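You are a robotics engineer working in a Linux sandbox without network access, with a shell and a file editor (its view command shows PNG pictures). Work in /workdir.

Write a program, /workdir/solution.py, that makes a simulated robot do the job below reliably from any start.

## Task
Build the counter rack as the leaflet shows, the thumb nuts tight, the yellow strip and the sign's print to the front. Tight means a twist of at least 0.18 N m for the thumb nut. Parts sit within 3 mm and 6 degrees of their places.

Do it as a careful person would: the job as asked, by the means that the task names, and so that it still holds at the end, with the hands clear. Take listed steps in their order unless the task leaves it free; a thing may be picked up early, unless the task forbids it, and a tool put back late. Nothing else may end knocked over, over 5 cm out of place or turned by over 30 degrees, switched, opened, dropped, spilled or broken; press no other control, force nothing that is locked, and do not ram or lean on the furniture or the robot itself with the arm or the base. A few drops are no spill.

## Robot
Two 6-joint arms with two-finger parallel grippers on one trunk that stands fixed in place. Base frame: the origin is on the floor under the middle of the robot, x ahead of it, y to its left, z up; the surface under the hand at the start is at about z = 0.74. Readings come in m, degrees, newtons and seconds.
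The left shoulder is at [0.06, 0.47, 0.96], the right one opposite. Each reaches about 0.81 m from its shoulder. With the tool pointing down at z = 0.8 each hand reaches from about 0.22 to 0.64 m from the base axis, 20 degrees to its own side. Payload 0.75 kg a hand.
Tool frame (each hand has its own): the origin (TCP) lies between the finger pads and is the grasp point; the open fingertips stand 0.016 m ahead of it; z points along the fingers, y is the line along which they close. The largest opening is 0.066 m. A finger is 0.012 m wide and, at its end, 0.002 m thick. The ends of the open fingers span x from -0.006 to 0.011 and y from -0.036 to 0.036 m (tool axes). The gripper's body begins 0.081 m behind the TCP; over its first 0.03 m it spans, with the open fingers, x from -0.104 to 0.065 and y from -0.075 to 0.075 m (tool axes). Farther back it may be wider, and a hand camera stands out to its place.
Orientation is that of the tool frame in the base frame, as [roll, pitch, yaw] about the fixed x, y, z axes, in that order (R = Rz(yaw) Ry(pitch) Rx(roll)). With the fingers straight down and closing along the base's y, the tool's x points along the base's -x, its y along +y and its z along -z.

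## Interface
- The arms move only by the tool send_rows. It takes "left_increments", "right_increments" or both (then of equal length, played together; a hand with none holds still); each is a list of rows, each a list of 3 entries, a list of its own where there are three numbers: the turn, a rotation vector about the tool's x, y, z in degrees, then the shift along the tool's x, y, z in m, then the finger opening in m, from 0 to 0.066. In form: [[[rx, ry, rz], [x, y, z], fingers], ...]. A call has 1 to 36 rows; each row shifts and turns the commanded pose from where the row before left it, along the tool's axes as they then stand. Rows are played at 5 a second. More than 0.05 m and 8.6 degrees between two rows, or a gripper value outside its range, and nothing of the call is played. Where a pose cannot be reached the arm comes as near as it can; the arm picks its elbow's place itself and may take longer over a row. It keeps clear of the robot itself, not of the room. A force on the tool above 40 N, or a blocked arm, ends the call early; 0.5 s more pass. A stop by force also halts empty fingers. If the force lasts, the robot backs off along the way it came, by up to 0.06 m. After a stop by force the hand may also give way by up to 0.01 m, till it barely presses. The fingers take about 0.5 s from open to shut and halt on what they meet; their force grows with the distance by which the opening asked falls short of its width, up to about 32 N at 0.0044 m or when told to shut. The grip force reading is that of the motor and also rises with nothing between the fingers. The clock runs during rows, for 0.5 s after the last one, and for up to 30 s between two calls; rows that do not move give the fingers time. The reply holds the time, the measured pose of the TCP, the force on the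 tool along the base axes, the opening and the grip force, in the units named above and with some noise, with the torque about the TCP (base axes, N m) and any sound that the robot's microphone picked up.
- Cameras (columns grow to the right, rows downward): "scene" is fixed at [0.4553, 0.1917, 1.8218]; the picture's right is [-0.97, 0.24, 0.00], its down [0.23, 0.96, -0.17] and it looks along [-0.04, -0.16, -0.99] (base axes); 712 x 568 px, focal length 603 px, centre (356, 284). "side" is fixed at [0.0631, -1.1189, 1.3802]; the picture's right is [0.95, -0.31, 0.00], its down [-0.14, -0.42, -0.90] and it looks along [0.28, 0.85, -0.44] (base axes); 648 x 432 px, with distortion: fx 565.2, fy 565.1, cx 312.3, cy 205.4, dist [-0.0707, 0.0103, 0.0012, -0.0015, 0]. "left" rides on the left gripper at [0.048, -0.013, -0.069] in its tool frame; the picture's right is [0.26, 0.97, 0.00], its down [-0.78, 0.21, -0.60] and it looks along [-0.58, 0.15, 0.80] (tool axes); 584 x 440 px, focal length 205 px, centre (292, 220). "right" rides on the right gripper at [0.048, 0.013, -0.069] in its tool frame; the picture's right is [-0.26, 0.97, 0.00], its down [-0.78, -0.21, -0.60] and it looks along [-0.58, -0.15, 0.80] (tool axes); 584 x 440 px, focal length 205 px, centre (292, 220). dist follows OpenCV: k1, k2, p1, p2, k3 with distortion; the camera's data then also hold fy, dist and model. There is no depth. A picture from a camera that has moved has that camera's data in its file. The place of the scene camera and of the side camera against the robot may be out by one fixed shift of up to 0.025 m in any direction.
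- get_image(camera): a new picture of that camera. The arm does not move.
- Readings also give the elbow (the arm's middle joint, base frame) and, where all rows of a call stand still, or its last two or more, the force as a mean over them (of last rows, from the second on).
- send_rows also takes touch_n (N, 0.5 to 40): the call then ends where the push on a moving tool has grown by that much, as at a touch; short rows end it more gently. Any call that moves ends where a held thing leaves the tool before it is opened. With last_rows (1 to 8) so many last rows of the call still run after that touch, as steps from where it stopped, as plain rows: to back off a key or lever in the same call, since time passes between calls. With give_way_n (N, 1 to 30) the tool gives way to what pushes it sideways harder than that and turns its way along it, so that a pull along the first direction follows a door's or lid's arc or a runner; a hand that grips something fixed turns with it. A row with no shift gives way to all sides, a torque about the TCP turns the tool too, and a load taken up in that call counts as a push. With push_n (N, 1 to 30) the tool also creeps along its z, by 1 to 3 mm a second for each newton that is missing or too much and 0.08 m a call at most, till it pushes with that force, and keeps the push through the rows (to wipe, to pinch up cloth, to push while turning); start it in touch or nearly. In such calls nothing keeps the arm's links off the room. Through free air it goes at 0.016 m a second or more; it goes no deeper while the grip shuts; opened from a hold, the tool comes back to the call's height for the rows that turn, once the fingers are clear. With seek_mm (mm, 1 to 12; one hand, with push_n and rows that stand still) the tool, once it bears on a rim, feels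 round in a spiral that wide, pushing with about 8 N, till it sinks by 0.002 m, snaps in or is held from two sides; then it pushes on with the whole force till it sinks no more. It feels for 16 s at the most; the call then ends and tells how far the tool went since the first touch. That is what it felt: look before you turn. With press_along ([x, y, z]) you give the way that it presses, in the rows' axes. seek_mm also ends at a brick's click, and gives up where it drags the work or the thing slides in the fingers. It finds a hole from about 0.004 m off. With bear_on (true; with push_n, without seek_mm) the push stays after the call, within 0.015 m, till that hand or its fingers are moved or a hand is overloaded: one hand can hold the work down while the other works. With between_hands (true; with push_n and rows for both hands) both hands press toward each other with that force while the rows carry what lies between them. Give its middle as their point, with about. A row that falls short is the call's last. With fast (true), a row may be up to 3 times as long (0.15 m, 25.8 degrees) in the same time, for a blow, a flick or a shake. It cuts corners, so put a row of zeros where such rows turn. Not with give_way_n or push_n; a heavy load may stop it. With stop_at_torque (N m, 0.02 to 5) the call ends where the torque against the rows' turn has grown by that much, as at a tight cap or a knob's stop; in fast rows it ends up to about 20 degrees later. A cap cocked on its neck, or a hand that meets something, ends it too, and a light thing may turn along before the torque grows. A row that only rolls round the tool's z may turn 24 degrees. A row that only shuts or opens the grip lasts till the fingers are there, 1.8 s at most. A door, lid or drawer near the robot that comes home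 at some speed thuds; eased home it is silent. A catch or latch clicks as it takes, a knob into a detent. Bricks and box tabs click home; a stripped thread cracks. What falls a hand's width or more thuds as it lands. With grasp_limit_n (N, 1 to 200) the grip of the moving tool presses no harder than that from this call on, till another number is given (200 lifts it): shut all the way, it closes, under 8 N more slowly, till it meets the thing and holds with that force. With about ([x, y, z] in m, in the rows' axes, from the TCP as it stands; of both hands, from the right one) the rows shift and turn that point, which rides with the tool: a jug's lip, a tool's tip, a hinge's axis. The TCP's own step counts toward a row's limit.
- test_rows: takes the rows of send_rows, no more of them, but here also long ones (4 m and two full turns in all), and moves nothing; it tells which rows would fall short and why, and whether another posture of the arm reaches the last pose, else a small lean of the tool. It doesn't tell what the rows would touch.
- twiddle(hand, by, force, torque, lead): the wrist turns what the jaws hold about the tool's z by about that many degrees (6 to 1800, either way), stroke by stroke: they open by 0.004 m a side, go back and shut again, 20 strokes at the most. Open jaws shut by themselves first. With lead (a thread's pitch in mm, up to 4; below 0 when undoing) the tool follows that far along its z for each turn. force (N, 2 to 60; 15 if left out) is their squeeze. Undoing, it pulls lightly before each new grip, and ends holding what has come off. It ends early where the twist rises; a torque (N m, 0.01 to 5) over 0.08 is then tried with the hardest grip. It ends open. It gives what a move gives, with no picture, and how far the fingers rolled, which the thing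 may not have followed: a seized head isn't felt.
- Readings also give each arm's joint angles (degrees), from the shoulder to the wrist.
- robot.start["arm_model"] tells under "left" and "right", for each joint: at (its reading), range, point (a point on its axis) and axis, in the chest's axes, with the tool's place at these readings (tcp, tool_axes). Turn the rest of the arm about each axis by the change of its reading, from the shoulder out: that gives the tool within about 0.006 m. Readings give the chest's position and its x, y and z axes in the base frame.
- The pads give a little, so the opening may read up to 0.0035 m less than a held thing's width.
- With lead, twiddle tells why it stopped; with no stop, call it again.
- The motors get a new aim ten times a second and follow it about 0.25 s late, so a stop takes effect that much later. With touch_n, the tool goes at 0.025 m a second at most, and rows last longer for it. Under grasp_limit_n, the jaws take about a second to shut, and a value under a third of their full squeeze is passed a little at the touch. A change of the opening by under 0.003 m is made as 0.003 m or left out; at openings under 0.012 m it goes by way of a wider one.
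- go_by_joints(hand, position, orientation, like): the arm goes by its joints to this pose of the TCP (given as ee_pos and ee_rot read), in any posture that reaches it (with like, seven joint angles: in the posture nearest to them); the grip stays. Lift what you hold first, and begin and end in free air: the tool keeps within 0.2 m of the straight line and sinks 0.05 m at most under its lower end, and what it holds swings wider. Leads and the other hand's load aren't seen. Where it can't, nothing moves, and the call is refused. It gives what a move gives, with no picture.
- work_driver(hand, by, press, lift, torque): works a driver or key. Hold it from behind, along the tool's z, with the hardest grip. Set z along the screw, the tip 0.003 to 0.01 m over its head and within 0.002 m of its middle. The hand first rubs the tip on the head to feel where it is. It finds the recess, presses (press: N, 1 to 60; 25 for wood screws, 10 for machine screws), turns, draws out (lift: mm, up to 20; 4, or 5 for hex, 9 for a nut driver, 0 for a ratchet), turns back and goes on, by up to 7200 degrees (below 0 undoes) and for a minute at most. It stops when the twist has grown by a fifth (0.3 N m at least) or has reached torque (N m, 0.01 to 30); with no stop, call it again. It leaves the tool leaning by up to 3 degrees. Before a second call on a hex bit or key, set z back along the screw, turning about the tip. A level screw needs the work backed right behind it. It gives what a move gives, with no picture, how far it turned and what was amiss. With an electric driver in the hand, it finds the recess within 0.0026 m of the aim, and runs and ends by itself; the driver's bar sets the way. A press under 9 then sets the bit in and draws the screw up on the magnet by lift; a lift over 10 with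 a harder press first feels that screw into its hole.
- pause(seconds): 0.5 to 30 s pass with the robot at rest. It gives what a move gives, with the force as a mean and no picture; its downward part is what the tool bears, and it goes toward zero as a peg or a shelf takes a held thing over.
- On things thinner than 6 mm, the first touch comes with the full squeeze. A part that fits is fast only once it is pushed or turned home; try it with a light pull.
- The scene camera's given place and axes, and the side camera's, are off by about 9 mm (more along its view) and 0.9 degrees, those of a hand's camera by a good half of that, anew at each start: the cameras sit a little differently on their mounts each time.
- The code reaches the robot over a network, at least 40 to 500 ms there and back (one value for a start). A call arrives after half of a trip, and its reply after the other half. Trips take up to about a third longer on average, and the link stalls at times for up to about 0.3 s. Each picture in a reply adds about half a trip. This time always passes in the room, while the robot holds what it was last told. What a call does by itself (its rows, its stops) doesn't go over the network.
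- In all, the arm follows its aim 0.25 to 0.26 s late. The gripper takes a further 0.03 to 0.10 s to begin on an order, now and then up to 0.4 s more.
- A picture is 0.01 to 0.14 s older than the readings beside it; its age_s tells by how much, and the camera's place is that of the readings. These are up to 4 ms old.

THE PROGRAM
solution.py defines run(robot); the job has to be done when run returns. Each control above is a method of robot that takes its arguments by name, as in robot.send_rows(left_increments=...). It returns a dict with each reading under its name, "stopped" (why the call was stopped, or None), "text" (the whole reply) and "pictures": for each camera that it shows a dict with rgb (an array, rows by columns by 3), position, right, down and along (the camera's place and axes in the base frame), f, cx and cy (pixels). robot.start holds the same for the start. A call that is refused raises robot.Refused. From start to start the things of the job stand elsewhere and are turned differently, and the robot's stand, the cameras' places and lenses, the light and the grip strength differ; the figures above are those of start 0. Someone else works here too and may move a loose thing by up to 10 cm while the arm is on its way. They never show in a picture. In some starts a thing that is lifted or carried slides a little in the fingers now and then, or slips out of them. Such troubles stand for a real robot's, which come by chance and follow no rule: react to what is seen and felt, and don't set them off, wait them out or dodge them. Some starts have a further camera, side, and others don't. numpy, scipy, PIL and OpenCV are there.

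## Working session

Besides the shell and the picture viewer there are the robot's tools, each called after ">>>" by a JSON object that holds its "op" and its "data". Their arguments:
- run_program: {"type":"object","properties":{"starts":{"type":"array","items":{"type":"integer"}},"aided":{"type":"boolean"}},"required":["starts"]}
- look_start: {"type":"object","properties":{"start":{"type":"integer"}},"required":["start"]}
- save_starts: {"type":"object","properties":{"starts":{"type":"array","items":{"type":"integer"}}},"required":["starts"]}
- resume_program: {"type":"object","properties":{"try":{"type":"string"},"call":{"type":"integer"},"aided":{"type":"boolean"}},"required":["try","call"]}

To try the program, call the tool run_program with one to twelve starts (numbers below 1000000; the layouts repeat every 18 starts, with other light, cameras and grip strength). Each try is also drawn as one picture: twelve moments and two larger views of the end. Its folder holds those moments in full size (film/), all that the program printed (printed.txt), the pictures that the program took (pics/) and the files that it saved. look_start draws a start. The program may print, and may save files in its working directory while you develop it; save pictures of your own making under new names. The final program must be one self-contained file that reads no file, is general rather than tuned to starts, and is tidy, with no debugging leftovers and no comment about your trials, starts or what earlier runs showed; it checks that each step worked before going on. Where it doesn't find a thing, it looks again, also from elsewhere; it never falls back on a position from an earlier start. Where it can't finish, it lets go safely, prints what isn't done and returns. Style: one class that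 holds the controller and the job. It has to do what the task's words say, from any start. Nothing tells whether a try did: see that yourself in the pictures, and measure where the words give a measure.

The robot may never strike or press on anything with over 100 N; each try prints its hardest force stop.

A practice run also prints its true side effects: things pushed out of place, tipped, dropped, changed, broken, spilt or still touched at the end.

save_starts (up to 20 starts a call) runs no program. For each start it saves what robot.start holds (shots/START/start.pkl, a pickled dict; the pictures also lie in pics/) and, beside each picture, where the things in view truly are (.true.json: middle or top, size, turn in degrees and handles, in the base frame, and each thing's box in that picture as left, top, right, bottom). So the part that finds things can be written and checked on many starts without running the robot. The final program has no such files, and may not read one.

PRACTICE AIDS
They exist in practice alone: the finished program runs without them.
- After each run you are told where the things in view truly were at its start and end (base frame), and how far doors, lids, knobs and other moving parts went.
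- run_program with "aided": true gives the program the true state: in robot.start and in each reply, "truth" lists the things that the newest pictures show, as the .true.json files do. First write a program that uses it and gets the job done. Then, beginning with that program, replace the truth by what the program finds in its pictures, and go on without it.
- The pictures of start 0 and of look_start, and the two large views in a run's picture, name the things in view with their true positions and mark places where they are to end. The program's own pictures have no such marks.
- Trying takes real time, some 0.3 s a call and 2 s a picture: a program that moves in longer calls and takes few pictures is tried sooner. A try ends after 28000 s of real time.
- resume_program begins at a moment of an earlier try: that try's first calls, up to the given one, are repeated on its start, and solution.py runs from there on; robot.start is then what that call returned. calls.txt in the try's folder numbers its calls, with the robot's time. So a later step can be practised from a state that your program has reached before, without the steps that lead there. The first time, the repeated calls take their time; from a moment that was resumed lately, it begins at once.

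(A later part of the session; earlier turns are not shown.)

```bash
cd /workdir; cat src/p2_vision.py src/p3_parts.py
```

```text
# An outline is an array of edge samples: point, direction along the edge, direction across it,
# and the contrast that rises in that direction (ANY where its sign isn't known).

def line(start, end, inward, contrast, spacing=4 * MM):
    start, end = np.array(start, float), np.array(end, float)
    count = max(3, int(norm(end - start) / spacing))
    points = start + (np.arange(count)[:, None] + 0.5) / count * (end - start)
    return np.hstack([points, np.tile(np.r_[unit(end - start), inward, contrast], (count, 1))])


def ring(centre, radius, contrast, count=24):
    angles = (np.arange(count) + 0.5) * 2 * np.pi / count
    out = np.c_[np.cos(angles), np.sin(angles), np.zeros(count)]
    return np.hstack([centre + radius * out, np.cross(UP, out), -out, np.tile(contrast, (count, 1))])


def rectangle(centre, half_x, half_y, contrast, spacing=5 * MM):
    corners = centre + np.array([[-1, -1, 0], [1, -1, 0], [1, 1, 0], [-1, 1, 0]]) * [half_x, half_y, 0]
    return np.vstack([line(a, b, np.cross(UP, unit(b - a)), contrast, spacing)
                      for a, b in zip(corners, np.roll(corners, -1, 0))])


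def rod(start, end, radius, eye, contrast, spacing=4 * MM):
    """The two sides of a round bar as seen from the eye."""
    start, end = np.array(start, float), np.array(end, float)
    axis = unit(end - start)
    towards = eye - start - (eye - start) @ axis * axis
    near = min(radius / norm(towards), 0.99)
    sides = []
    for sign in (1, -1):
        out = near * unit(towards) + sign * np.sqrt(1 - near ** 2) * np.cross(axis, unit(towards))
        sides.append(line(start + radius * out, end + radius * out, -out, contrast, spacing))
    return np.vstack(sides)


def facing(samples, eye):
    """Which samples lie on a side that is turned to the eye."""
    return ((eye - samples[:, :3]) * samples[:, 6:9]).sum(1) < 0


def placed(matrix, samples):
    rotation = matrix[:3, :3].T
    return np.hstack([apply(matrix, samples[:, :3]), samples[:, 3:6] @ rotation,
                      samples[:, 6:9] @ rotation, samples[:, 9:]])


def box(centre, half):
    return SimpleNamespace(frame=pose(centre), half=np.array(half, float), round=False)


def drum(x, y, low, high, radius):
    return SimpleNamespace(frame=shift(x, y, (low + high) / 2),
                           half=np.array([radius, radius, (high - low) / 2]), round=True)


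def moved(matrix, solids):
    return [SimpleNamespace(frame=matrix @ s.frame, half=s.half, round=s.round) for s in solids]


def hidden(points, eye, solids, margin=-0.4 * MM):
    """Which points lie behind one of the solids."""
    result = np.zeros(len(points), bool)
    for solid in solids:
        local, half = inverse(solid.frame), solid.half + margin
        start = apply(local, eye)
        ray = apply(local, points) - start + 1e-12
        first, last = (-half - start) / ray, (half - start) / ray
        enter, leave = np.minimum(first, last).max(1), np.maximum(first, last).min(1)
        if solid.round:
            square = (ray[:, :2] ** 2).sum(1)
            middle = -(ray[:, :2] @ start[:2]) / square
            chord = middle ** 2 - (start[:2] @ start[:2] - half[0] ** 2) / square
            root = np.sqrt(np.maximum(chord, 0))
            enter, leave = np.maximum(enter, middle - root), np.minimum(leave, middle + root)
        result |= np.maximum(enter, 0) < np.minimum(leave, 1)
    return result


def camera_pose(picture):
    axes = np.array([picture["right"], picture["down"], picture["along"]]).T
    return pose(picture["position"], Rotation.from_matrix(axes).as_matrix())


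def make_view(picture, camera):
    rgb = np.asarray(picture["rgb"])
    tone = np.log(cv2.GaussianBlur(rgb.astype(np.float32), (0, 0), 0.6) + 40)
    return SimpleNamespace(rgb=rgb, tone=tone, camera=camera, focal=picture["f"], slopes={},
                           centre=np.array([picture["cx"], picture["cy"]]) - 0.5,
                           free=np.ones(rgb.shape[:2], bool))


def project(view, points):
    local = apply(inverse(view.camera), points)
    return view.focal * local[..., :2] / np.maximum(local[..., 2:], 1e-3) + view.centre


def rays(view, pixels):
    pixels = np.asarray(pixels, float)
    local = np.concatenate([(pixels - view.centre) / view.focal, np.ones(pixels.shape[:-1] + (1,))], -1)
    return unit(local @ view.camera[:3, :3].T)


def on_plane(view, pixels, height):
    ray, eye = rays(view, pixels), view.camera[:3, 3]
    return eye + ray * ((height - eye[2]) / np.minimum(ray[..., 2:], -1e-3))


def sample(image, pixels):
    pixels = np.asarray(pixels, np.float32)
    return cv2.remap(image, pixels[..., 0], pixels[..., 1], cv2.INTER_LINEAR, borderMode=cv2.BORDER_REPLICATE)


def in_sight(view, pixels):
    height, width = view.free.shape
    u, v = np.clip(np.round(pixels), -1, 9999).astype(int).T
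    inside = (u > 2) & (u < width - 3) & (v > 2) & (v < height - 3)
    return inside & view.free[np.clip(v, 0, height - 1), np.clip(u, 0, width - 1)]


def edges_in(view, outline, place, solids=()):
    """The outline's unhidden samples, with their pixels and their normals in the picture."""
    eye = view.camera[:3, 3]
    samples = placed(place, outline(apply(inverse(place), eye)))
    samples = samples[~hidden(samples[:, :3], eye, solids, MM)]
    points = samples[:, :3]
    pixels = project(view, points)
    along = unit(project(view, points + 1e-4 * samples[:, 3:6]) - pixels)
    normals = along[:, ::-1] * [1, -1]
    inward = project(view, points + 1e-4 * samples[:, 6:9]) - pixels
    normals *= np.where((inward * normals).sum(1) < 0, -1, 1)[:, None]
    return samples, pixels, normals


def response(change, contrast):
    return np.where(contrast.any(-1), (change * contrast).sum(-1), norm(change) / np.sqrt(3))


def find_edges(view, pixels, normals, contrasts, width):
    """Looks along each normal for the best edge of the right kind; gives offsets and strengths."""
    steps = np.arange(-np.ceil(width) - 1, np.ceil(width) + 1.01, 0.5)
    across = pixels[:, None] + steps[:, None] * normals[:, None]
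    along = normals[:, None, ::-1] * [1, -1]
    profile = sum(sample(view.tone, across + k * along) for k in (-1, 0, 1)) / 3
    strength = response(profile[:, 2:] - profile[:, :-2], contrasts[:, None])
    before, peak, after = strength[:, :-2], strength[:, 1:-1], strength[:, 2:]
    score = peak * ((peak >= before) & (peak > after)) * np.exp(-0.75 * (steps[2:-2] / width) ** 2)
    best = np.arange(len(pixels)), score.argmax(1)
    curve = np.minimum(before[best] - 2 * peak[best] + after[best], -1e-9)
    offsets = steps[2:-2][best[1]] + np.clip(0.25 * (before[best] - after[best]) / curve, -0.5, 0.5)
    return offsets, np.where(score[best] > 0, peak[best], 0)


def adjoint(place, frame):
    """Converts twists of a frame into twists of a pose that moves with it."""
    relative = inverse(place) @ frame
    rotation, offset = relative[:3, :3], relative[:3, 3]
    return np.block([[rotation, np.cross(offset, rotation.T).T], [np.zeros((3, 3)), rotation]])


def spread(place, frame, shifts, turns):
    """Uncertainty of a pose (mm and degrees, in the axes of a frame) as twists in the pose's own frame."""
    return adjoint(place, frame) * np.r_[np.broadcast_to(shifts, 3) * MM, np.broadcast_to(turns, 3) * DEG]


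def combined(*bases):
    """Independent uncertainties as one, in six columns."""
    axes, sizes, _ = np.linalg.svd(np.hstack(bases), full_matrices=False)
    return axes * sizes


def slope(view, scale):
    if scale not in view.slopes:
        smooth = cv2.GaussianBlur(view.tone, (0, 0), scale)
        change = np.stack([cv2.Sobel(smooth, -1, 1, 0), cv2.Sobel(smooth, -1, 0, 1)], 2) * (0.3 * scale)
        change[~view.free] = change[[0, -1]] = change[:, [0, -1]] = 0
        view.slopes[scale] = change
    return view.slopes[scale]


def seek(views, outline, place, basis, solids=(), scales=(4, 3, 2, 1.5, 1), tries=1000):
    """Coarse alignment of an outline: a random search that narrows in on the strongest edges."""
    rng = np.random.default_rng(0)
    size = basis.shape[1]
    best, middle, cover = np.zeros(size), np.zeros(size), np.eye(size)
    for scale in scales:
        draws = rng.multivariate_normal(middle, cover, tries)
        draws[0] = best
        twists = draws @ basis.T
        rotations = Rotation.from_rotvec(twists[:, 3:]).as_matrix().transpose(0, 2, 1)
        score = -0.25 * (draws ** 2).sum(1)
        guess = place @ from_twist(twists[0])
        for view in views:
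            samples, pixels, normals = edges_in(view, outline, guess, solids)
            near = np.flatnonzero((np.abs(pixels - view.centre) < view.centre + 20).all(1))
            near = near[::1 + len(near) // 300]
            points = apply(inverse(guess), samples[near, :3]) @ rotations + twists[:, None, :3]
            cells = np.clip(project(view, apply(place, points)) + 0.5, 0, np.array(view.free.shape[::-1]) - 1)
            change = slope(view, scale)[cells[..., 1].astype(int), cells[..., 0].astype(int)]
            across = np.einsum("knac,na->knc", change, normals[near])
            score += np.tanh(response(across, samples[near, 9:]) / 0.2).sum(1)
        elite = draws[np.argsort(-score)[:tries // 40]]
        best, middle, cover = elite[0], elite.mean(0), 1.5 * np.cov(elite.T) + 1e-3 * np.eye(size)
    return best


def fit(views, outline, place, basis, solids=(), start=None, widths=(4, 3, 2, 2, 1.5, 1.5)):
    """Fine alignment of an outline with the edges in the views.

    Gives the pose, how many samples found their edge and what share of the visible ones that is,
    what the edges tell about a twist of the pose (an information matrix) and the doubt that remains.
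    """
    state = np.zeros(basis.shape[1]) if start is None else start.copy()
    for width in widths:
        current = place @ from_twist(basis @ state)
        information, pull, count, visible = np.zeros((6, 6)), np.zeros(6), 0, 0
        for view in views:
            samples, pixels, normals = edges_in(view, outline, current, solids)
            seen = in_sight(view, pixels)
            if not seen.any():
                continue
            samples, pixels, normals = samples[seen], pixels[seen], normals[seen]
            offsets, strength = find_edges(view, pixels, normals, samples[:, 9:], width)
            local = apply(inverse(current), samples[:, :3])
            rates = np.array([((project(view, apply(current @ from_twist(step), local)) - pixels) * normals).sum(1)
                              for step in np.eye(6) * 1e-6]).T / 1e-6
            noise = max(0.35, width / 4)
            weight = np.clip(strength / 0.06, 0, 1) ** 2 / (noise * (1 + (offsets / noise) ** 2)) ** 2
            information += rates.T @ (rates * weight[:, None])
            pull += rates.T @ (weight * offsets)
            count += int(((np.abs(offsets) < 0.8) & (strength > 0.025)).sum())
            visible += len(samples)
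        sureness = basis.T @ information @ basis + np.eye(len(state))
        state += np.linalg.solve(sureness, basis.T @ pull - state)
    doubt = basis @ np.linalg.cholesky(np.linalg.inv((sureness + 3 * np.eye(len(state))) / 4))
    return SimpleNamespace(place=place @ from_twist(basis @ state), count=count, share=count / max(visible, 1),
                           information=information, doubt=doubt, strain=norm(state), merit=count ** 2 / max(visible, 1))


def locate(views, outline, place, basis, solids=()):
    """The better of a fit from the expected pose and one from a coarse search round it."""
    starts = None, seek(views, outline, place, basis, solids)
    return max((fit(views, outline, place, basis, solids, start) for start in starts), key=lambda f: f.count - f.strain ** 2)


def finger_outline(opening):
    lines = []
    for side in (1, -1):
        scale, gap = np.array([1, side, 1]) * MM, np.array([0, side * opening / 2, 0])
        for start, end, inward in (((8.76, 3.74, 13), (18.39, 24.74, -35), (-1, 0, 0)),
                                   ((-2.59, 0.4, 12), (-23.26, 6.13, -45), (0, side, 0))):
            lines.append(line(gap + scale * start, gap + scale * end, inward, -BRIGHT, 2.5 * MM))
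    return np.vstack(lines)


def mask_fingers(view, tool, opening):
    """Marks the part of a hand camera's picture that its own fingers cover."""
    covered = np.zeros(view.free.shape, np.uint8)
    for side in (1, -1):
        corners = np.array([(-23.3, 6.1, -45), (-1.5, 0, 16), (8.2, 0, 16), (8.2, 2.4, 16), (18.4, 24.7, -35),
                            (26, 4, -45), (26, 40, -45)]) * [1, side, 1] * MM + [0, side * opening / 2, 0]
        low, tip, inner, outer, high, near, far = project(view, apply(tool, corners))
        down, out = 1500 * unit(low - tip), 1500 * unit(high - outer)
        for polygon in ([low + down, tip, inner, outer, high + out, high + out + down],
                        [near, near + 1500 * unit(far - near), near + down]):
            cv2.fillPoly(covered, [np.round(polygon).astype(np.int32)], 1)
    view.free = cv2.dilate(covered, np.ones((7, 7), np.uint8)) == 0


def grid(*axes):
    return np.stack(np.meshgrid(*axes, indexing="ij"), -1).reshape(-1, len(axes))


def surface_points(solids, spacing=0.016):
    points = []
    for solid in solids:
        local = grid(*(np.linspace(-h, h, int(2 * h / spacing) + 2) for h in solid.half))
        local = local[(np.abs(local) > solid.half - 1e-9).sum(1) > solid.round]
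        if solid.round:
            local[:, :2] = unit(local[:, :2]) * solid.half[0]
        points.append(apply(solid.frame, local))
    return np.vstack(points)


def distances(points, solids, most=0.04):
    """Each point's distance from the nearest solid, negative inside it, up to a limit."""
    least = np.full(len(points), float(most))
    for solid in solids:
        extent = np.abs(solid.frame[:3, :3]) @ solid.half + most
        near = np.flatnonzero(points[:, 2] < solid.frame[2, 3] + extent[2])
        near = near[(np.abs(points[near] - solid.frame[:3, 3]) < extent).all(1)]
        if len(near):
            local = apply(inverse(solid.frame), points[near])
            if solid.round:
                beyond = np.c_[norm(local[:, :2]), np.abs(local[:, 2])] - solid.half[1:]
            else:
                beyond = np.abs(local) - solid.half
            least[near] = np.minimum(least[near], norm(np.maximum(beyond, 0)) + np.minimum(beyond.max(1), 0))
    return least


HAND_SOLIDS = [box((-0.02, 0, -0.11), (0.085, 0.075, 0.03)), box((0, 0, -0.18), (0.035, 0.035, 0.05)),
               box((0.05, 0, -0.072), (0.015, 0.03, 0.01)), box((0.004, 0, -0.055), (0.032, 0.06, 0.026)),
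               box((0.003, 0, -0.008), (0.016, 0.03, 0.024))]
TABLE_TOP = box((0.6, 0, TABLE - 0.05), (0.45, 1, 0.05))
BODY_POINTS = surface_points(HAND_SOLIDS[:3], 0.02)


def hand_points(opening):
    """Points on the fingers, the camera and the body of a gripper, in the tool frame."""
    share, across, outer, side = grid(np.linspace(0, 1, 13), (0, 0.5, 1), (0, 1), (1, -1)).T
    low, high = -2 - 26 * share, 8 + 20 * share
    thick = 7 * share + outer * (2.4 + 25 * share)
    fingers = np.c_[low + across * (high - low), side * (opening / MM / 2 + thick), 16 - 72 * share]
    knuckles = grid((-30, 0, 36), np.array([-1, 1]) * (opening / MM / 2 + 35), (-50, -65))
    return np.vstack([fingers * MM, knuckles * MM, BODY_POINTS])


def gripping(point, yaw=0.0, lean=0.0, roll=0.0):
    """Tool pose that pinches a point from above: headed, rolled sideways, and leant over its camera."""
    return pose(point) @ turn(2, yaw) @ turn(0, roll) @ turn(1, lean) @ turn(0, np.pi) @ pose(-PINCH)


# The parts.
HALF_LENGTH, HALF_DEPTH = 0.125, 0.08
PLATE, SEAT = 0.014, 0.016
SOCKETS = [(x, y) for x in (-0.095, 0.095) for y in (0.048, -0.048)]
SOCKET_TOP, SOCKET_BORE, SOCKET_RADIUS = 0.038, 0.0119, 0.0147
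PEGS = [(-0.06, -0.068), (0.06, -0.068)]
PEG_TOP, PEG_BORE, PEG_RADIUS = 0.037, 0.0049, 0.0077
BOARD, POST_BOARD_HALF, SIGN_BOARD_HALF = 0.01, (0.115, 0.085), (0.1, 0.05)
CUPS = [(x, 0.045) for x in (-0.084, -0.028, 0.028, 0.084)]
STAND_Y, HOLDER_Y = -0.025, 0.028
POST_RADIUS, POST_SHOULDER, POST_TOP, STUD_RADIUS = 0.01, 0.124, 0.138, 0.003
PAN_HEIGHT, PAN_WALL, PAN_FLOOR, HOLE_RADIUS = 0.017, 0.0028, 0.003, 0.0045
SLOT_Y, SLOT_TOP, SLOT_HALF, STRIP_HALF = 0.0708, 0.022, (0.064, 0.005), (0.1, 0.0062)
NUT_RADIUS, NUT_HEIGHT, NECK_RADIUS, NECK_HEIGHT = 0.0136, 0.0305, 0.0107, 0.0175
PITCH, STROKE, TIGHT = 0.001, 300 * DEG, 0.3
WIRE, GUARD_BAR = 0.003, 0.055
SIGN_HALF, SIGN_HEIGHT, SIGN_THICKNESS = 0.06, 0.075, 0.003

TUBES = ([(x, y, SOCKET_TOP, SOCKET_BORE, SOCKET_RADIUS) for x, y in SOCKETS]
         + [(x, y, PEG_TOP, PEG_BORE, PEG_RADIUS) for x, y in PEGS])
BASE_SOLIDS = ([box((0, 0, PLATE / 2), (HALF_LENGTH, HALF_DEPTH, PLATE / 2))]
               + [drum(x, y, PLATE, top, radius) for x, y, top, _, radius in TUBES])
PAN_SOLIDS = ([box((0, 0, PAN_FLOOR / 2), (HALF_LENGTH, HALF_DEPTH, PAN_FLOOR / 2)),
               box((0, SLOT_Y, SLOT_TOP / 2), (*SLOT_HALF, SLOT_TOP / 2))]
              + [box((side * (HALF_LENGTH - MM), 0, PAN_HEIGHT / 2), (MM, HALF_DEPTH, PAN_HEIGHT / 2))
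                 for side in (1, -1)]
              + [box((0, side * (HALF_DEPTH - MM), PAN_HEIGHT / 2), (HALF_LENGTH, MM, PAN_HEIGHT / 2))
                 for side in (1, -1)])
POST_SOLIDS = [drum(0, 0, 0, POST_SHOULDER, POST_RADIUS), drum(0, 0, POST_SHOULDER, POST_TOP, STUD_RADIUS)]
NUT_SOLIDS = [drum(0, 0, 0, NECK_HEIGHT, NECK_RADIUS), drum(0, 0, NECK_HEIGHT, NUT_HEIGHT, NUT_RADIUS)]
GUARD_SOLIDS = ([box((0, 0, GUARD_BAR), (0.06 + WIRE, WIRE, WIRE))] + [drum(x, 0, 0, GUARD_BAR, WIRE) for x, _ in PEGS])
SIGN_SOLIDS = [box((0, 0, SIGN_HEIGHT / 2), (SIGN_HALF, SIGN_THICKNESS / 2, SIGN_HEIGHT / 2))]


def unhidden(edges, eye, solids):
    edges = np.vstack(edges)
    return edges[~hidden(edges[:, :3], eye, solids)]


def silhouette(low, high, eye, height):
    """Of the lower and upper edge of an upright wall, the samples that stand out against the background."""
    return np.vstack([edge[facing(edge, eye) == (eye[2] > level) ^ upper]
                      for edge, level, upper in ((low, height[0], False), (high, height[1], True))])


def drum_outline(low, high, radius, eye, contrast, count=24):
    ends = [ring((0, 0, z), radius, contrast, count) for z in (low, high)]
    edges = [silhouette(*ends, eye, (low, high))]
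    if norm(eye[:2]) > 1.5 * radius:
        edges.append(rod((0, 0, low), (0, 0, high), radius, eye, contrast, 3 * MM))
    return np.vstack(edges)


def base_outline(eye):
    edges = [rectangle((0, 0, PLATE), HALF_LENGTH, HALF_DEPTH, BLUE)]
    for x, y, top, bore, radius in TUBES:
        count = int(2000 * radius)
        rim = ring((x, y, top), radius, BRIGHT, count)
        edges += [ring((x, y, top), bore, -BRIGHT, count), rim[facing(rim, eye)]]
    return unhidden(edges, eye, BASE_SOLIDS)


def block_outline(centre, half_x, half_y, low, high, eye, backdrop, foot):
    """A block's edges: its top is brighter than its sides and differs from the backdrop as given."""
    top, bottom = (rectangle((*centre, z), half_x, half_y, contrast) for z, contrast in ((high, BRIGHT), (low, foot)))
    near = facing(top, eye)
    top[~near, 9:] = backdrop
    return np.vstack([top, bottom[near]])


def pan_outline(eye):
    rim, floor = (rectangle((0, 0, z), HALF_LENGTH - PAN_WALL, HALF_DEPTH - PAN_WALL, sign * BRIGHT)
                  for z, sign in ((PAN_HEIGHT, -1), (PAN_FLOOR, 1)))
    far = ~facing(rim, eye)
    edges = [block_outline((0, 0), HALF_LENGTH, HALF_DEPTH, 0, PAN_HEIGHT, eye, BLUE, ANY), rim[far], floor[far],
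             block_outline((0, SLOT_Y), *SLOT_HALF, PAN_FLOOR, SLOT_TOP, eye, ANY, -BRIGHT)]
    edges += [ring((x, y, PAN_FLOOR), HOLE_RADIUS, ANY, 16) for x, y in SOCKETS]
    if eye[1] < -HALF_DEPTH - 0.05 * norm(eye):
        wall = shift(0, -HALF_DEPTH, PAN_HEIGHT / 2) @ turn(0, np.pi / 2)
        edges.append(placed(wall, rectangle((0, 0, 0), *STRIP_HALF, YELLOW, 4 * MM)))
    return unhidden(edges, eye, PAN_SOLIDS)


def post_outline(eye):
    foot = ring((0, 0, 0), POST_RADIUS, ANY)
    edges = [ring((0, 0, POST_SHOULDER), POST_RADIUS, BLUE, 32), foot[facing(foot, eye)]]
    if norm(eye[:2]) > 2 * POST_RADIUS:
        edges += [rod((0, 0, 0), (0, 0, POST_SHOULDER), POST_RADIUS, eye, ANY),
                  rod((0, 0, POST_SHOULDER + 4 * MM), (0, 0, POST_TOP - MM), STUD_RADIUS, eye, ANY)]
    return unhidden(edges, eye, POST_SOLIDS)


def nut_outline(eye):
    head = drum_outline(NECK_HEIGHT, NUT_HEIGHT, NUT_RADIUS, eye, RED)
    neck = drum_outline(0, NECK_HEIGHT, NECK_RADIUS, eye, RED)
    beyond = [eye + 2 * (edge[:, :3] - eye) for edge in (head, neck)]
    return np.vstack([head[~hidden(beyond[0], eye, NUT_SOLIDS[:1])], neck[~hidden(beyond[1], eye, NUT_SOLIDS[1:])]])


def cap(centre, outward, eye, contrast):
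    """The outline of the round end of a wire."""
    towards = unit(eye - centre)
    ahead = unit(outward - outward @ towards * towards)
    frame = pose(centre, np.array([ahead, np.cross(towards, ahead), towards]).T)
    return placed(frame, ring(np.zeros(3), WIRE, contrast, 14)[[-2, -1, 0, 1]])


def guard_outline(eye):
    edges = [rod((-0.057, 0, GUARD_BAR), (0.057, 0, GUARD_BAR), WIRE, eye, ANY, 3 * MM)]
    bar = moved(shift(z=GUARD_BAR) @ turn(1, np.pi / 2), [drum(0, 0, -0.062, 0.062, WIRE + MM)])
    for x, _ in PEGS:
        foot = ring((x, 0, 0), WIRE, ANY, 12)
        edges += [unhidden([rod((x, 0, 0), (x, 0, GUARD_BAR), WIRE, eye, ANY, 3 * MM), foot[facing(foot, eye)]], eye, bar),
                  cap(np.array([x, 0, GUARD_BAR]), np.array([x, 0, 0.06]), eye, ANY)]
    return np.vstack(edges)


def sign_outline(eye):
    upright = shift(z=SIGN_HEIGHT / 2) @ turn(0, np.pi / 2)
    local, half = apply(inverse(upright), eye), SIGN_THICKNESS / 2
    faces = [rectangle((0, 0, z), SIGN_HALF, SIGN_HEIGHT / 2, YELLOW, 3 * MM) for z in (-half, half)]
    edges = [silhouette(*faces, local, (-half, half))]
    if local[2] > 0.25 * norm(local):
        edges.append(rectangle((0, -0.0045, half), 0.036, 0.0115, RED, 3 * MM))
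    return placed(upright, np.vstack(edges))


def board_outline(half_x, half_y, eye):
    return silhouette(*(rectangle((0, 0, z), half_x, half_y, -BRIGHT) for z in (0, BOARD)), eye, (0, BOARD))


def post_board_outline(eye):
    return board_outline(*POST_BOARD_HALF, eye)


def sign_board_outline(eye):
    return board_outline(*SIGN_BOARD_HALF, eye)


KINDS = {
    "base": (base_outline, BASE_SOLIDS),
    "pan": (pan_outline, PAN_SOLIDS),
    "post": (post_outline, POST_SOLIDS),
    "nut": (nut_outline, NUT_SOLIDS),
    "guard": (guard_outline, GUARD_SOLIDS),
    "sign": (sign_outline, SIGN_SOLIDS),
    "post board": (post_board_outline, [box((0, 0, BOARD / 2), (*POST_BOARD_HALF, BOARD / 2))]
                   + [drum(x, y, BOARD, 0.024, 0.0135) for x, y in CUPS]),
    "sign board": (sign_board_outline, [box((0, 0, BOARD / 2), (*SIGN_BOARD_HALF, BOARD / 2)),
                                        box((0, HOLDER_Y, 0.02), (0.04, 0.006, 0.01))]
                   + [drum(x, STAND_Y, BOARD, 0.034, 0.0075) for x, _ in PEGS]),
    "leaflet": (None, moved(turn(0, -20 * DEG), [box((0, 0.05, 0.15), (0.22, 0.05, 0.15))])),
    "hand": (None, HAND_SOLIDS),
}
# The flat things: the contrast against the table and its size, and the height of the edge that shows it.
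FLAT = {"base": (BLUE, 0.5, PLATE), "pan": (BLUE, 0.5, PAN_HEIGHT),
        "post board": (-BRIGHT, 0.25, BOARD), "sign board": (-BRIGHT, 0.25, BOARD)}


def make_part(kind, place, carrier=None):
    outline, solids = KINDS[kind]
    return SimpleNamespace(kind=kind, place=place, carrier=carrier, outline=outline, solids=solids,
                           points=surface_points(solids), fitted=False, examined=False)


def solids_of(parts):
    return [solid for part in parts for solid in moved(part.place, part.solids)]


def without(parts, others):
    return [part for part in parts if not any(part is other for other in others)]


def joined(parts):
    """The outline of several parts together, in the frame of the first."""
    members = [(inverse(parts[0].place) @ part.place, part) for part in parts]

    def outline(eye):
        edges = [placed(local, part.outline(apply(inverse(local), eye))) for local, part in members]
        return unhidden(edges, eye, [solid for local, part in members for solid in moved(local, part.solids)])

    return outline if len(parts) > 1 else parts[0].outline
```

```bash
cd /workdir; cat src/p3b_survey.py src/p4_styles.py
```

```text
# A plan is a picture redrawn from above, with a cell for each spot of the table.
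CELL = 0.004
PLAN_CORNER, PLAN_SHAPE = np.array([0.1, -0.7]), (210, 375)


def make_plan(view, height):
    """The view's colours against those of the table, and which cells are seen and lie on the table."""
    spots = np.c_[PLAN_CORNER + CELL * grid(*map(np.arange, PLAN_SHAPE)), np.full(np.prod(PLAN_SHAPE), height)]
    pixels = project(view, spots)
    seen = in_sight(view, pixels).reshape(PLAN_SHAPE)
    tone = sample(view.tone, pixels.reshape(*PLAN_SHAPE, 2))
    warm = seen & (tone @ BLUE < np.quantile((tone @ BLUE)[seen], 0.3))
    tone -= np.median(tone[warm], 0)
    wood = seen & (np.abs(tone @ BLUE) < 0.14) & (tone @ RED < 0.12)
    top = cv2.convexHull(np.argwhere(max(patches(wood, 5), key=np.sum))[:, ::-1].astype(np.int32))
    table = cv2.fillConvexPoly(np.zeros(PLAN_SHAPE, np.uint8), top, 1) > 0
    return SimpleNamespace(tone=tone, seen=seen, wood=wood, table=table, spots=spots.reshape(*PLAN_SHAPE, 3))


def patches(mask, least):
    """The connected regions of a mask that are at least this many cells wide."""
    count, labels = cv2.connectedComponents(cv2.morphologyEx(mask.astype(np.uint8), cv2.MORPH_OPEN,
                                                             np.ones((least, least), np.uint8)))
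    return [labels == label for label in range(1, count)]


def best_rectangle(plan, contrast, step, half, taken):
    """The place of the rectangle whose sides best follow edges of this contrast, away from what is taken.

    The edges' flux through the sides is summed up as their divergence over the area.
    """
    image = cv2.GaussianBlur(plan.tone @ contrast, (0, 0), 1.2)
    room = distances(plan.spots.reshape(-1, 3), taken).reshape(PLAN_SHAPE)
    change = np.array(np.gradient(image)) * plan.seen * (room > 6 * MM)
    change /= np.hypot(np.hypot(*change), step / 6)
    flux = -np.gradient(change[0], axis=0) - np.gradient(change[1], axis=1)
    blocked = ~plan.table | (room < -2 * MM)
    image = (flux * CELL / (4 * sum(half)) - blocked * CELL ** 2 / np.prod(half)).astype(np.float32)
    offsets, best = CELL * (grid(np.arange(81), np.arange(81)) - 40), (-np.inf, None)
    for yaw in np.arange(-180, 0, 3) * DEG:
        beyond = (np.abs(offsets @ turn(2, yaw)[:2, :2]) - half).max(1).reshape(81, 81)
        scores = cv2.filter2D(image, -1, np.clip(0.5 - beyond / CELL, 0, 1))
        if scores.max() > best[0]:
            best = scores.max(), shift(*plan.spots.reshape(-1, 3)[scores.argmax(), :2], TABLE) @ turn(2, yaw)
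    return best[1]


def footprint(place, half):
    return moved(place, [box((0, 0, 0), (*half[:2], 0.3))])


def red_spots(view):
    """The middles of the red patches in a view, the largest first, with their areas in pixels."""
    redness = view.tone @ RED
    red = (redness - np.median(redness) > 0.3) & view.free
    return sorted(((patch.sum(), np.argwhere(patch).mean(0)[::-1]) for patch in patches(red, 4)),
                  key=lambda spot: -spot[0])


def table_edge(plan):
    """How far ahead of the robot the table begins."""
    middle = plan.wood & plan.table & (np.abs(plan.spots[..., 1]) < 0.3)
    return PLAN_CORNER[0] + CELL * np.quantile(middle.argmax(0)[middle.any(0)], 0.3)


def leaflet_place(plan):
    """The middle of the leaflet's foot, which is the near edge of the largest white patch."""
    white = plan.seen & (plan.tone @ BLUE > 0.15) & (plan.tone @ BRIGHT > 0) & plan.table
    spots = plan.spots[max(patches(cv2.dilate(white.astype(np.uint8), np.ones((3, 3), np.uint8)), 5), key=np.sum)]
    foot = spots[spots[:, 0] < spots[:, 0].min() + 0.03]
    return shift(foot[:, 0].min(), (foot[:, 1].min() + foot[:, 1].max()) / 2, TABLE) @ turn(2, -np.pi / 2)


def reachable_spot(spot):
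    return min(norm((spot - shoulder)[:2]) for shoulder in SHOULDER.values()) < 0.75 and spot[0] > 0.15


# The base's state on the table is its x, y and heading.
FACING = -np.pi / 2
STUD_HANDS = ["left" if x < 0 else "right" for x, _ in SOCKETS]


def lying_at(state):
    return shift(state[0], state[1], TABLE) @ turn(2, state[2])


def laid_out(states, points):
    """Points of the base's plate for each of several states."""
    spots = np.array(points)[:, :2] @ [1, 1j] * np.exp(1j * states[:, 2:]) + states[:, :2] @ [[1], [1j]]
    return np.stack([spots.real, spots.imag, np.full(spots.shape, TABLE + PLATE / 2)], -1)


def crowding(states, solids):
    """A cost for each state that rises as the base comes near one of the solids."""
    corners = grid((-HALF_LENGTH, HALF_LENGTH), (-HALF_DEPTH, HALF_DEPTH))
    rim = laid_out(states, np.vstack([corners, rectangle(np.zeros(3), HALF_LENGTH, HALF_DEPTH, ANY, 0.014)[:, :2]]))
    gaps = distances(rim.reshape(-1, 3), solids, 0.025).reshape(len(states), -1).min(1)
    return ((0.025 - gaps) / 0.012) ** 2 + np.maximum(0.008 - gaps, 0) / MM


def base_route(place, others, edge):
    """States that take the base to where it faces the robot and a hand can stand upright over each stud.

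    It turns on the spot, where there is room for that. The route is empty if the base stands well already.
    """
    solids = [solid for part in others for solid in footprint(part.place @ part.solids[0].frame, part.solids[0].half)]
    start = np.array([*place[:2, 3], FACING + wrap(heading(place[:3, 0]) - FACING)])
    goals = np.vstack([start, grid(edge + np.arange(0.06, 0.2, 0.007), np.arange(-0.1, 0.22, 0.007),
                                   FACING + np.arange(-12, 13, 4) * DEG)])
    studs = laid_out(goals, SOCKETS)
    stretch = norm((studs - [SHOULDER[hand] for hand in STUD_HANDS])[..., :2]).max(1)
    overhang = edge + 0.036 - studs[..., 0].min(1)
    costs = ((np.maximum(stretch - 0.55, 0) / 0.016) ** 2 + (np.maximum(overhang, 0) / 0.012) ** 2
             + ((goals[:, 2] - FACING) / (20 * DEG)) ** 2 + 5 * norm(goals[:, :2] - start[:2]))
    shortlist = np.r_[0, np.flatnonzero(costs < costs.min() + 30)]
    goals, costs = goals[shortlist], costs[shortlist] + crowding(goals[shortlist], solids)
    if costs[0] < costs.min() + 1:
        return []
    goal, routes = goals[costs.argmin()], []
    for spot in goal[:2] + grid(np.arange(-0.02, 0.05, 0.01), np.arange(-0.06, 0.061, 0.008)):
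        corners = np.array([start, (*spot, start[2]), (*spot, goal[2]), goal])
        sizes = norm(np.diff(corners, axis=0) * [1, 1, 0.12])
        states = np.vstack([np.linspace(a, b, 2 + int(size / 0.012))[1:]
                            for a, b, size in zip(corners, corners[1:], sizes)])
        crowd = crowding(states, solids)
        routes.append((crowd.max() + crowd.mean() + 10 * sizes.sum() + 300 * max(0, edge + 0.07 - spot[0]), states))
    return list(min(routes, key=lambda route: route[0])[1])


def tipped(angles, height):
    """Turns about the x axis at a height."""
    return np.array([shift(z=height) @ turn(0, angle * DEG) @ shift(z=-height) for angle in angles])


# How each part is handled: its grips with their costs; the turns that leave it the same, and those that it
# may be taken in; the fingers' opening; the height from which it is viewed and to which it is lifted; its
# play in the fingers (mm, degrees); its feet, and how high they are above their seats when they enter.
AS_IT_IS = np.eye(4)[None]
ROUND = np.array([turn(2, angle * DEG) for angle in range(0, 360, 15)])
NUT_GRIP = gripping((PINCH[0], 0, 0.025))
STYLES = {
    "guard": SimpleNamespace(
        grips=[(0, gripping((0, 0, GUARD_BAR), yaw, lean * DEG, roll * DEG))
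               for yaw in (0, np.pi) for lean in (0, -10, 10) for roll in (0, -6, 6, -12, 12)],
        spins=AS_IT_IS, takes=AS_IT_IS, opening=0.024, hover=0.07, lift=0.04, play=((2, 0.5, 1), (2, 1, 1)),
        feet=np.array([(x, 0, 0) for x, _ in PEGS]), entry=PEG_TOP - SEAT),
    "post": SimpleNamespace(
        grips=[(0, gripping((0, 0, 0.11 - max(0, lean - 30) * MM), 0, lean * DEG)) for lean in range(0, 70, 5)],
        spins=ROUND, takes=ROUND, opening=0.038, hover=0.06, lift=0.03, play=((1, 0.4, 1), (1, 1.5, 0.5)),
        feet=np.zeros((1, 3)), entry=SOCKET_TOP - SEAT),
    "pan": SimpleNamespace(
        grips=[(0, gripping((0, PAN_WALL / 2 - HALF_DEPTH, 0.0115), yaw, lean * DEG))
               for yaw in (0, np.pi) for lean in (0, -10, 10)],
        spins=AS_IT_IS, takes=tipped((0, -5, 5, -10), 0), opening=0.024, hover=0.08, lift=0.05,
        play=((2, 1, 2), (5, 2, 1.5)), feet=np.array([(x, y, 0) for x, y in SOCKETS]),
        entry=POST_TOP - POST_SHOULDER),
    "nut": SimpleNamespace(
        grips=[(0.2 * (lean < 0), gripping((0, 0, 0.024 if abs(lean) < 110 else 0.006), 0, lean * DEG))
               for lean in range(-175, 180, 5)],
        spins=ROUND, takes=ROUND, opening=0.042, hover=0.05, lift=0.035, play=((1.5, 0.5, 1), (1.5, 2, 0.5)),
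        feet=np.zeros((1, 3)), entry=0.004),
    "sign": SimpleNamespace(
        grips=[(10 * abs(x), gripping((x, 0, 0.066), yaw, lean * DEG))
               for x in (0, -0.03, 0.03) for yaw in (0, np.pi) for lean in (0, -12, 12, -24, 24, -34, 34)],
        spins=AS_IT_IS, takes=tipped((0, -4, 4, -8, 8, -11, 11), 0.01), opening=0.034, hover=0.06, lift=0.035,
        play=((2, 0.5, 1.5), (2, 2, 1)), feet=np.array([(-SIGN_HALF, 0, 0), (SIGN_HALF, 0, 0)]),
        entry=SLOT_TOP - PAN_FLOOR),
}
STYLES["pan"].takes = shift(y=-HALF_DEPTH) @ STYLES["pan"].takes @ shift(y=HALF_DEPTH)


def tilt_of(place):
    return angle_between(place[:3, 2], UP)


def flat_side_up(place):
    """The same round part, spun so that its y axis is level."""
    return place @ turn(2, heading(place[2, :2])) if tilt_of(place) > 10 * DEG else place


def resting_poses(spot, radius, height):
    """The ways in which a round part may rest at a spot: upright, on its head, or on its side."""
    lying = [pose(spot + radius * UP) @ turn(2, yaw * DEG) @ turn(1, -np.pi / 2) @ shift(z=-height / 2)
             for yaw in range(0, 360, 30)]
    return [pose(spot), pose(spot + height * UP) @ turn(0, np.pi)] + lying
```

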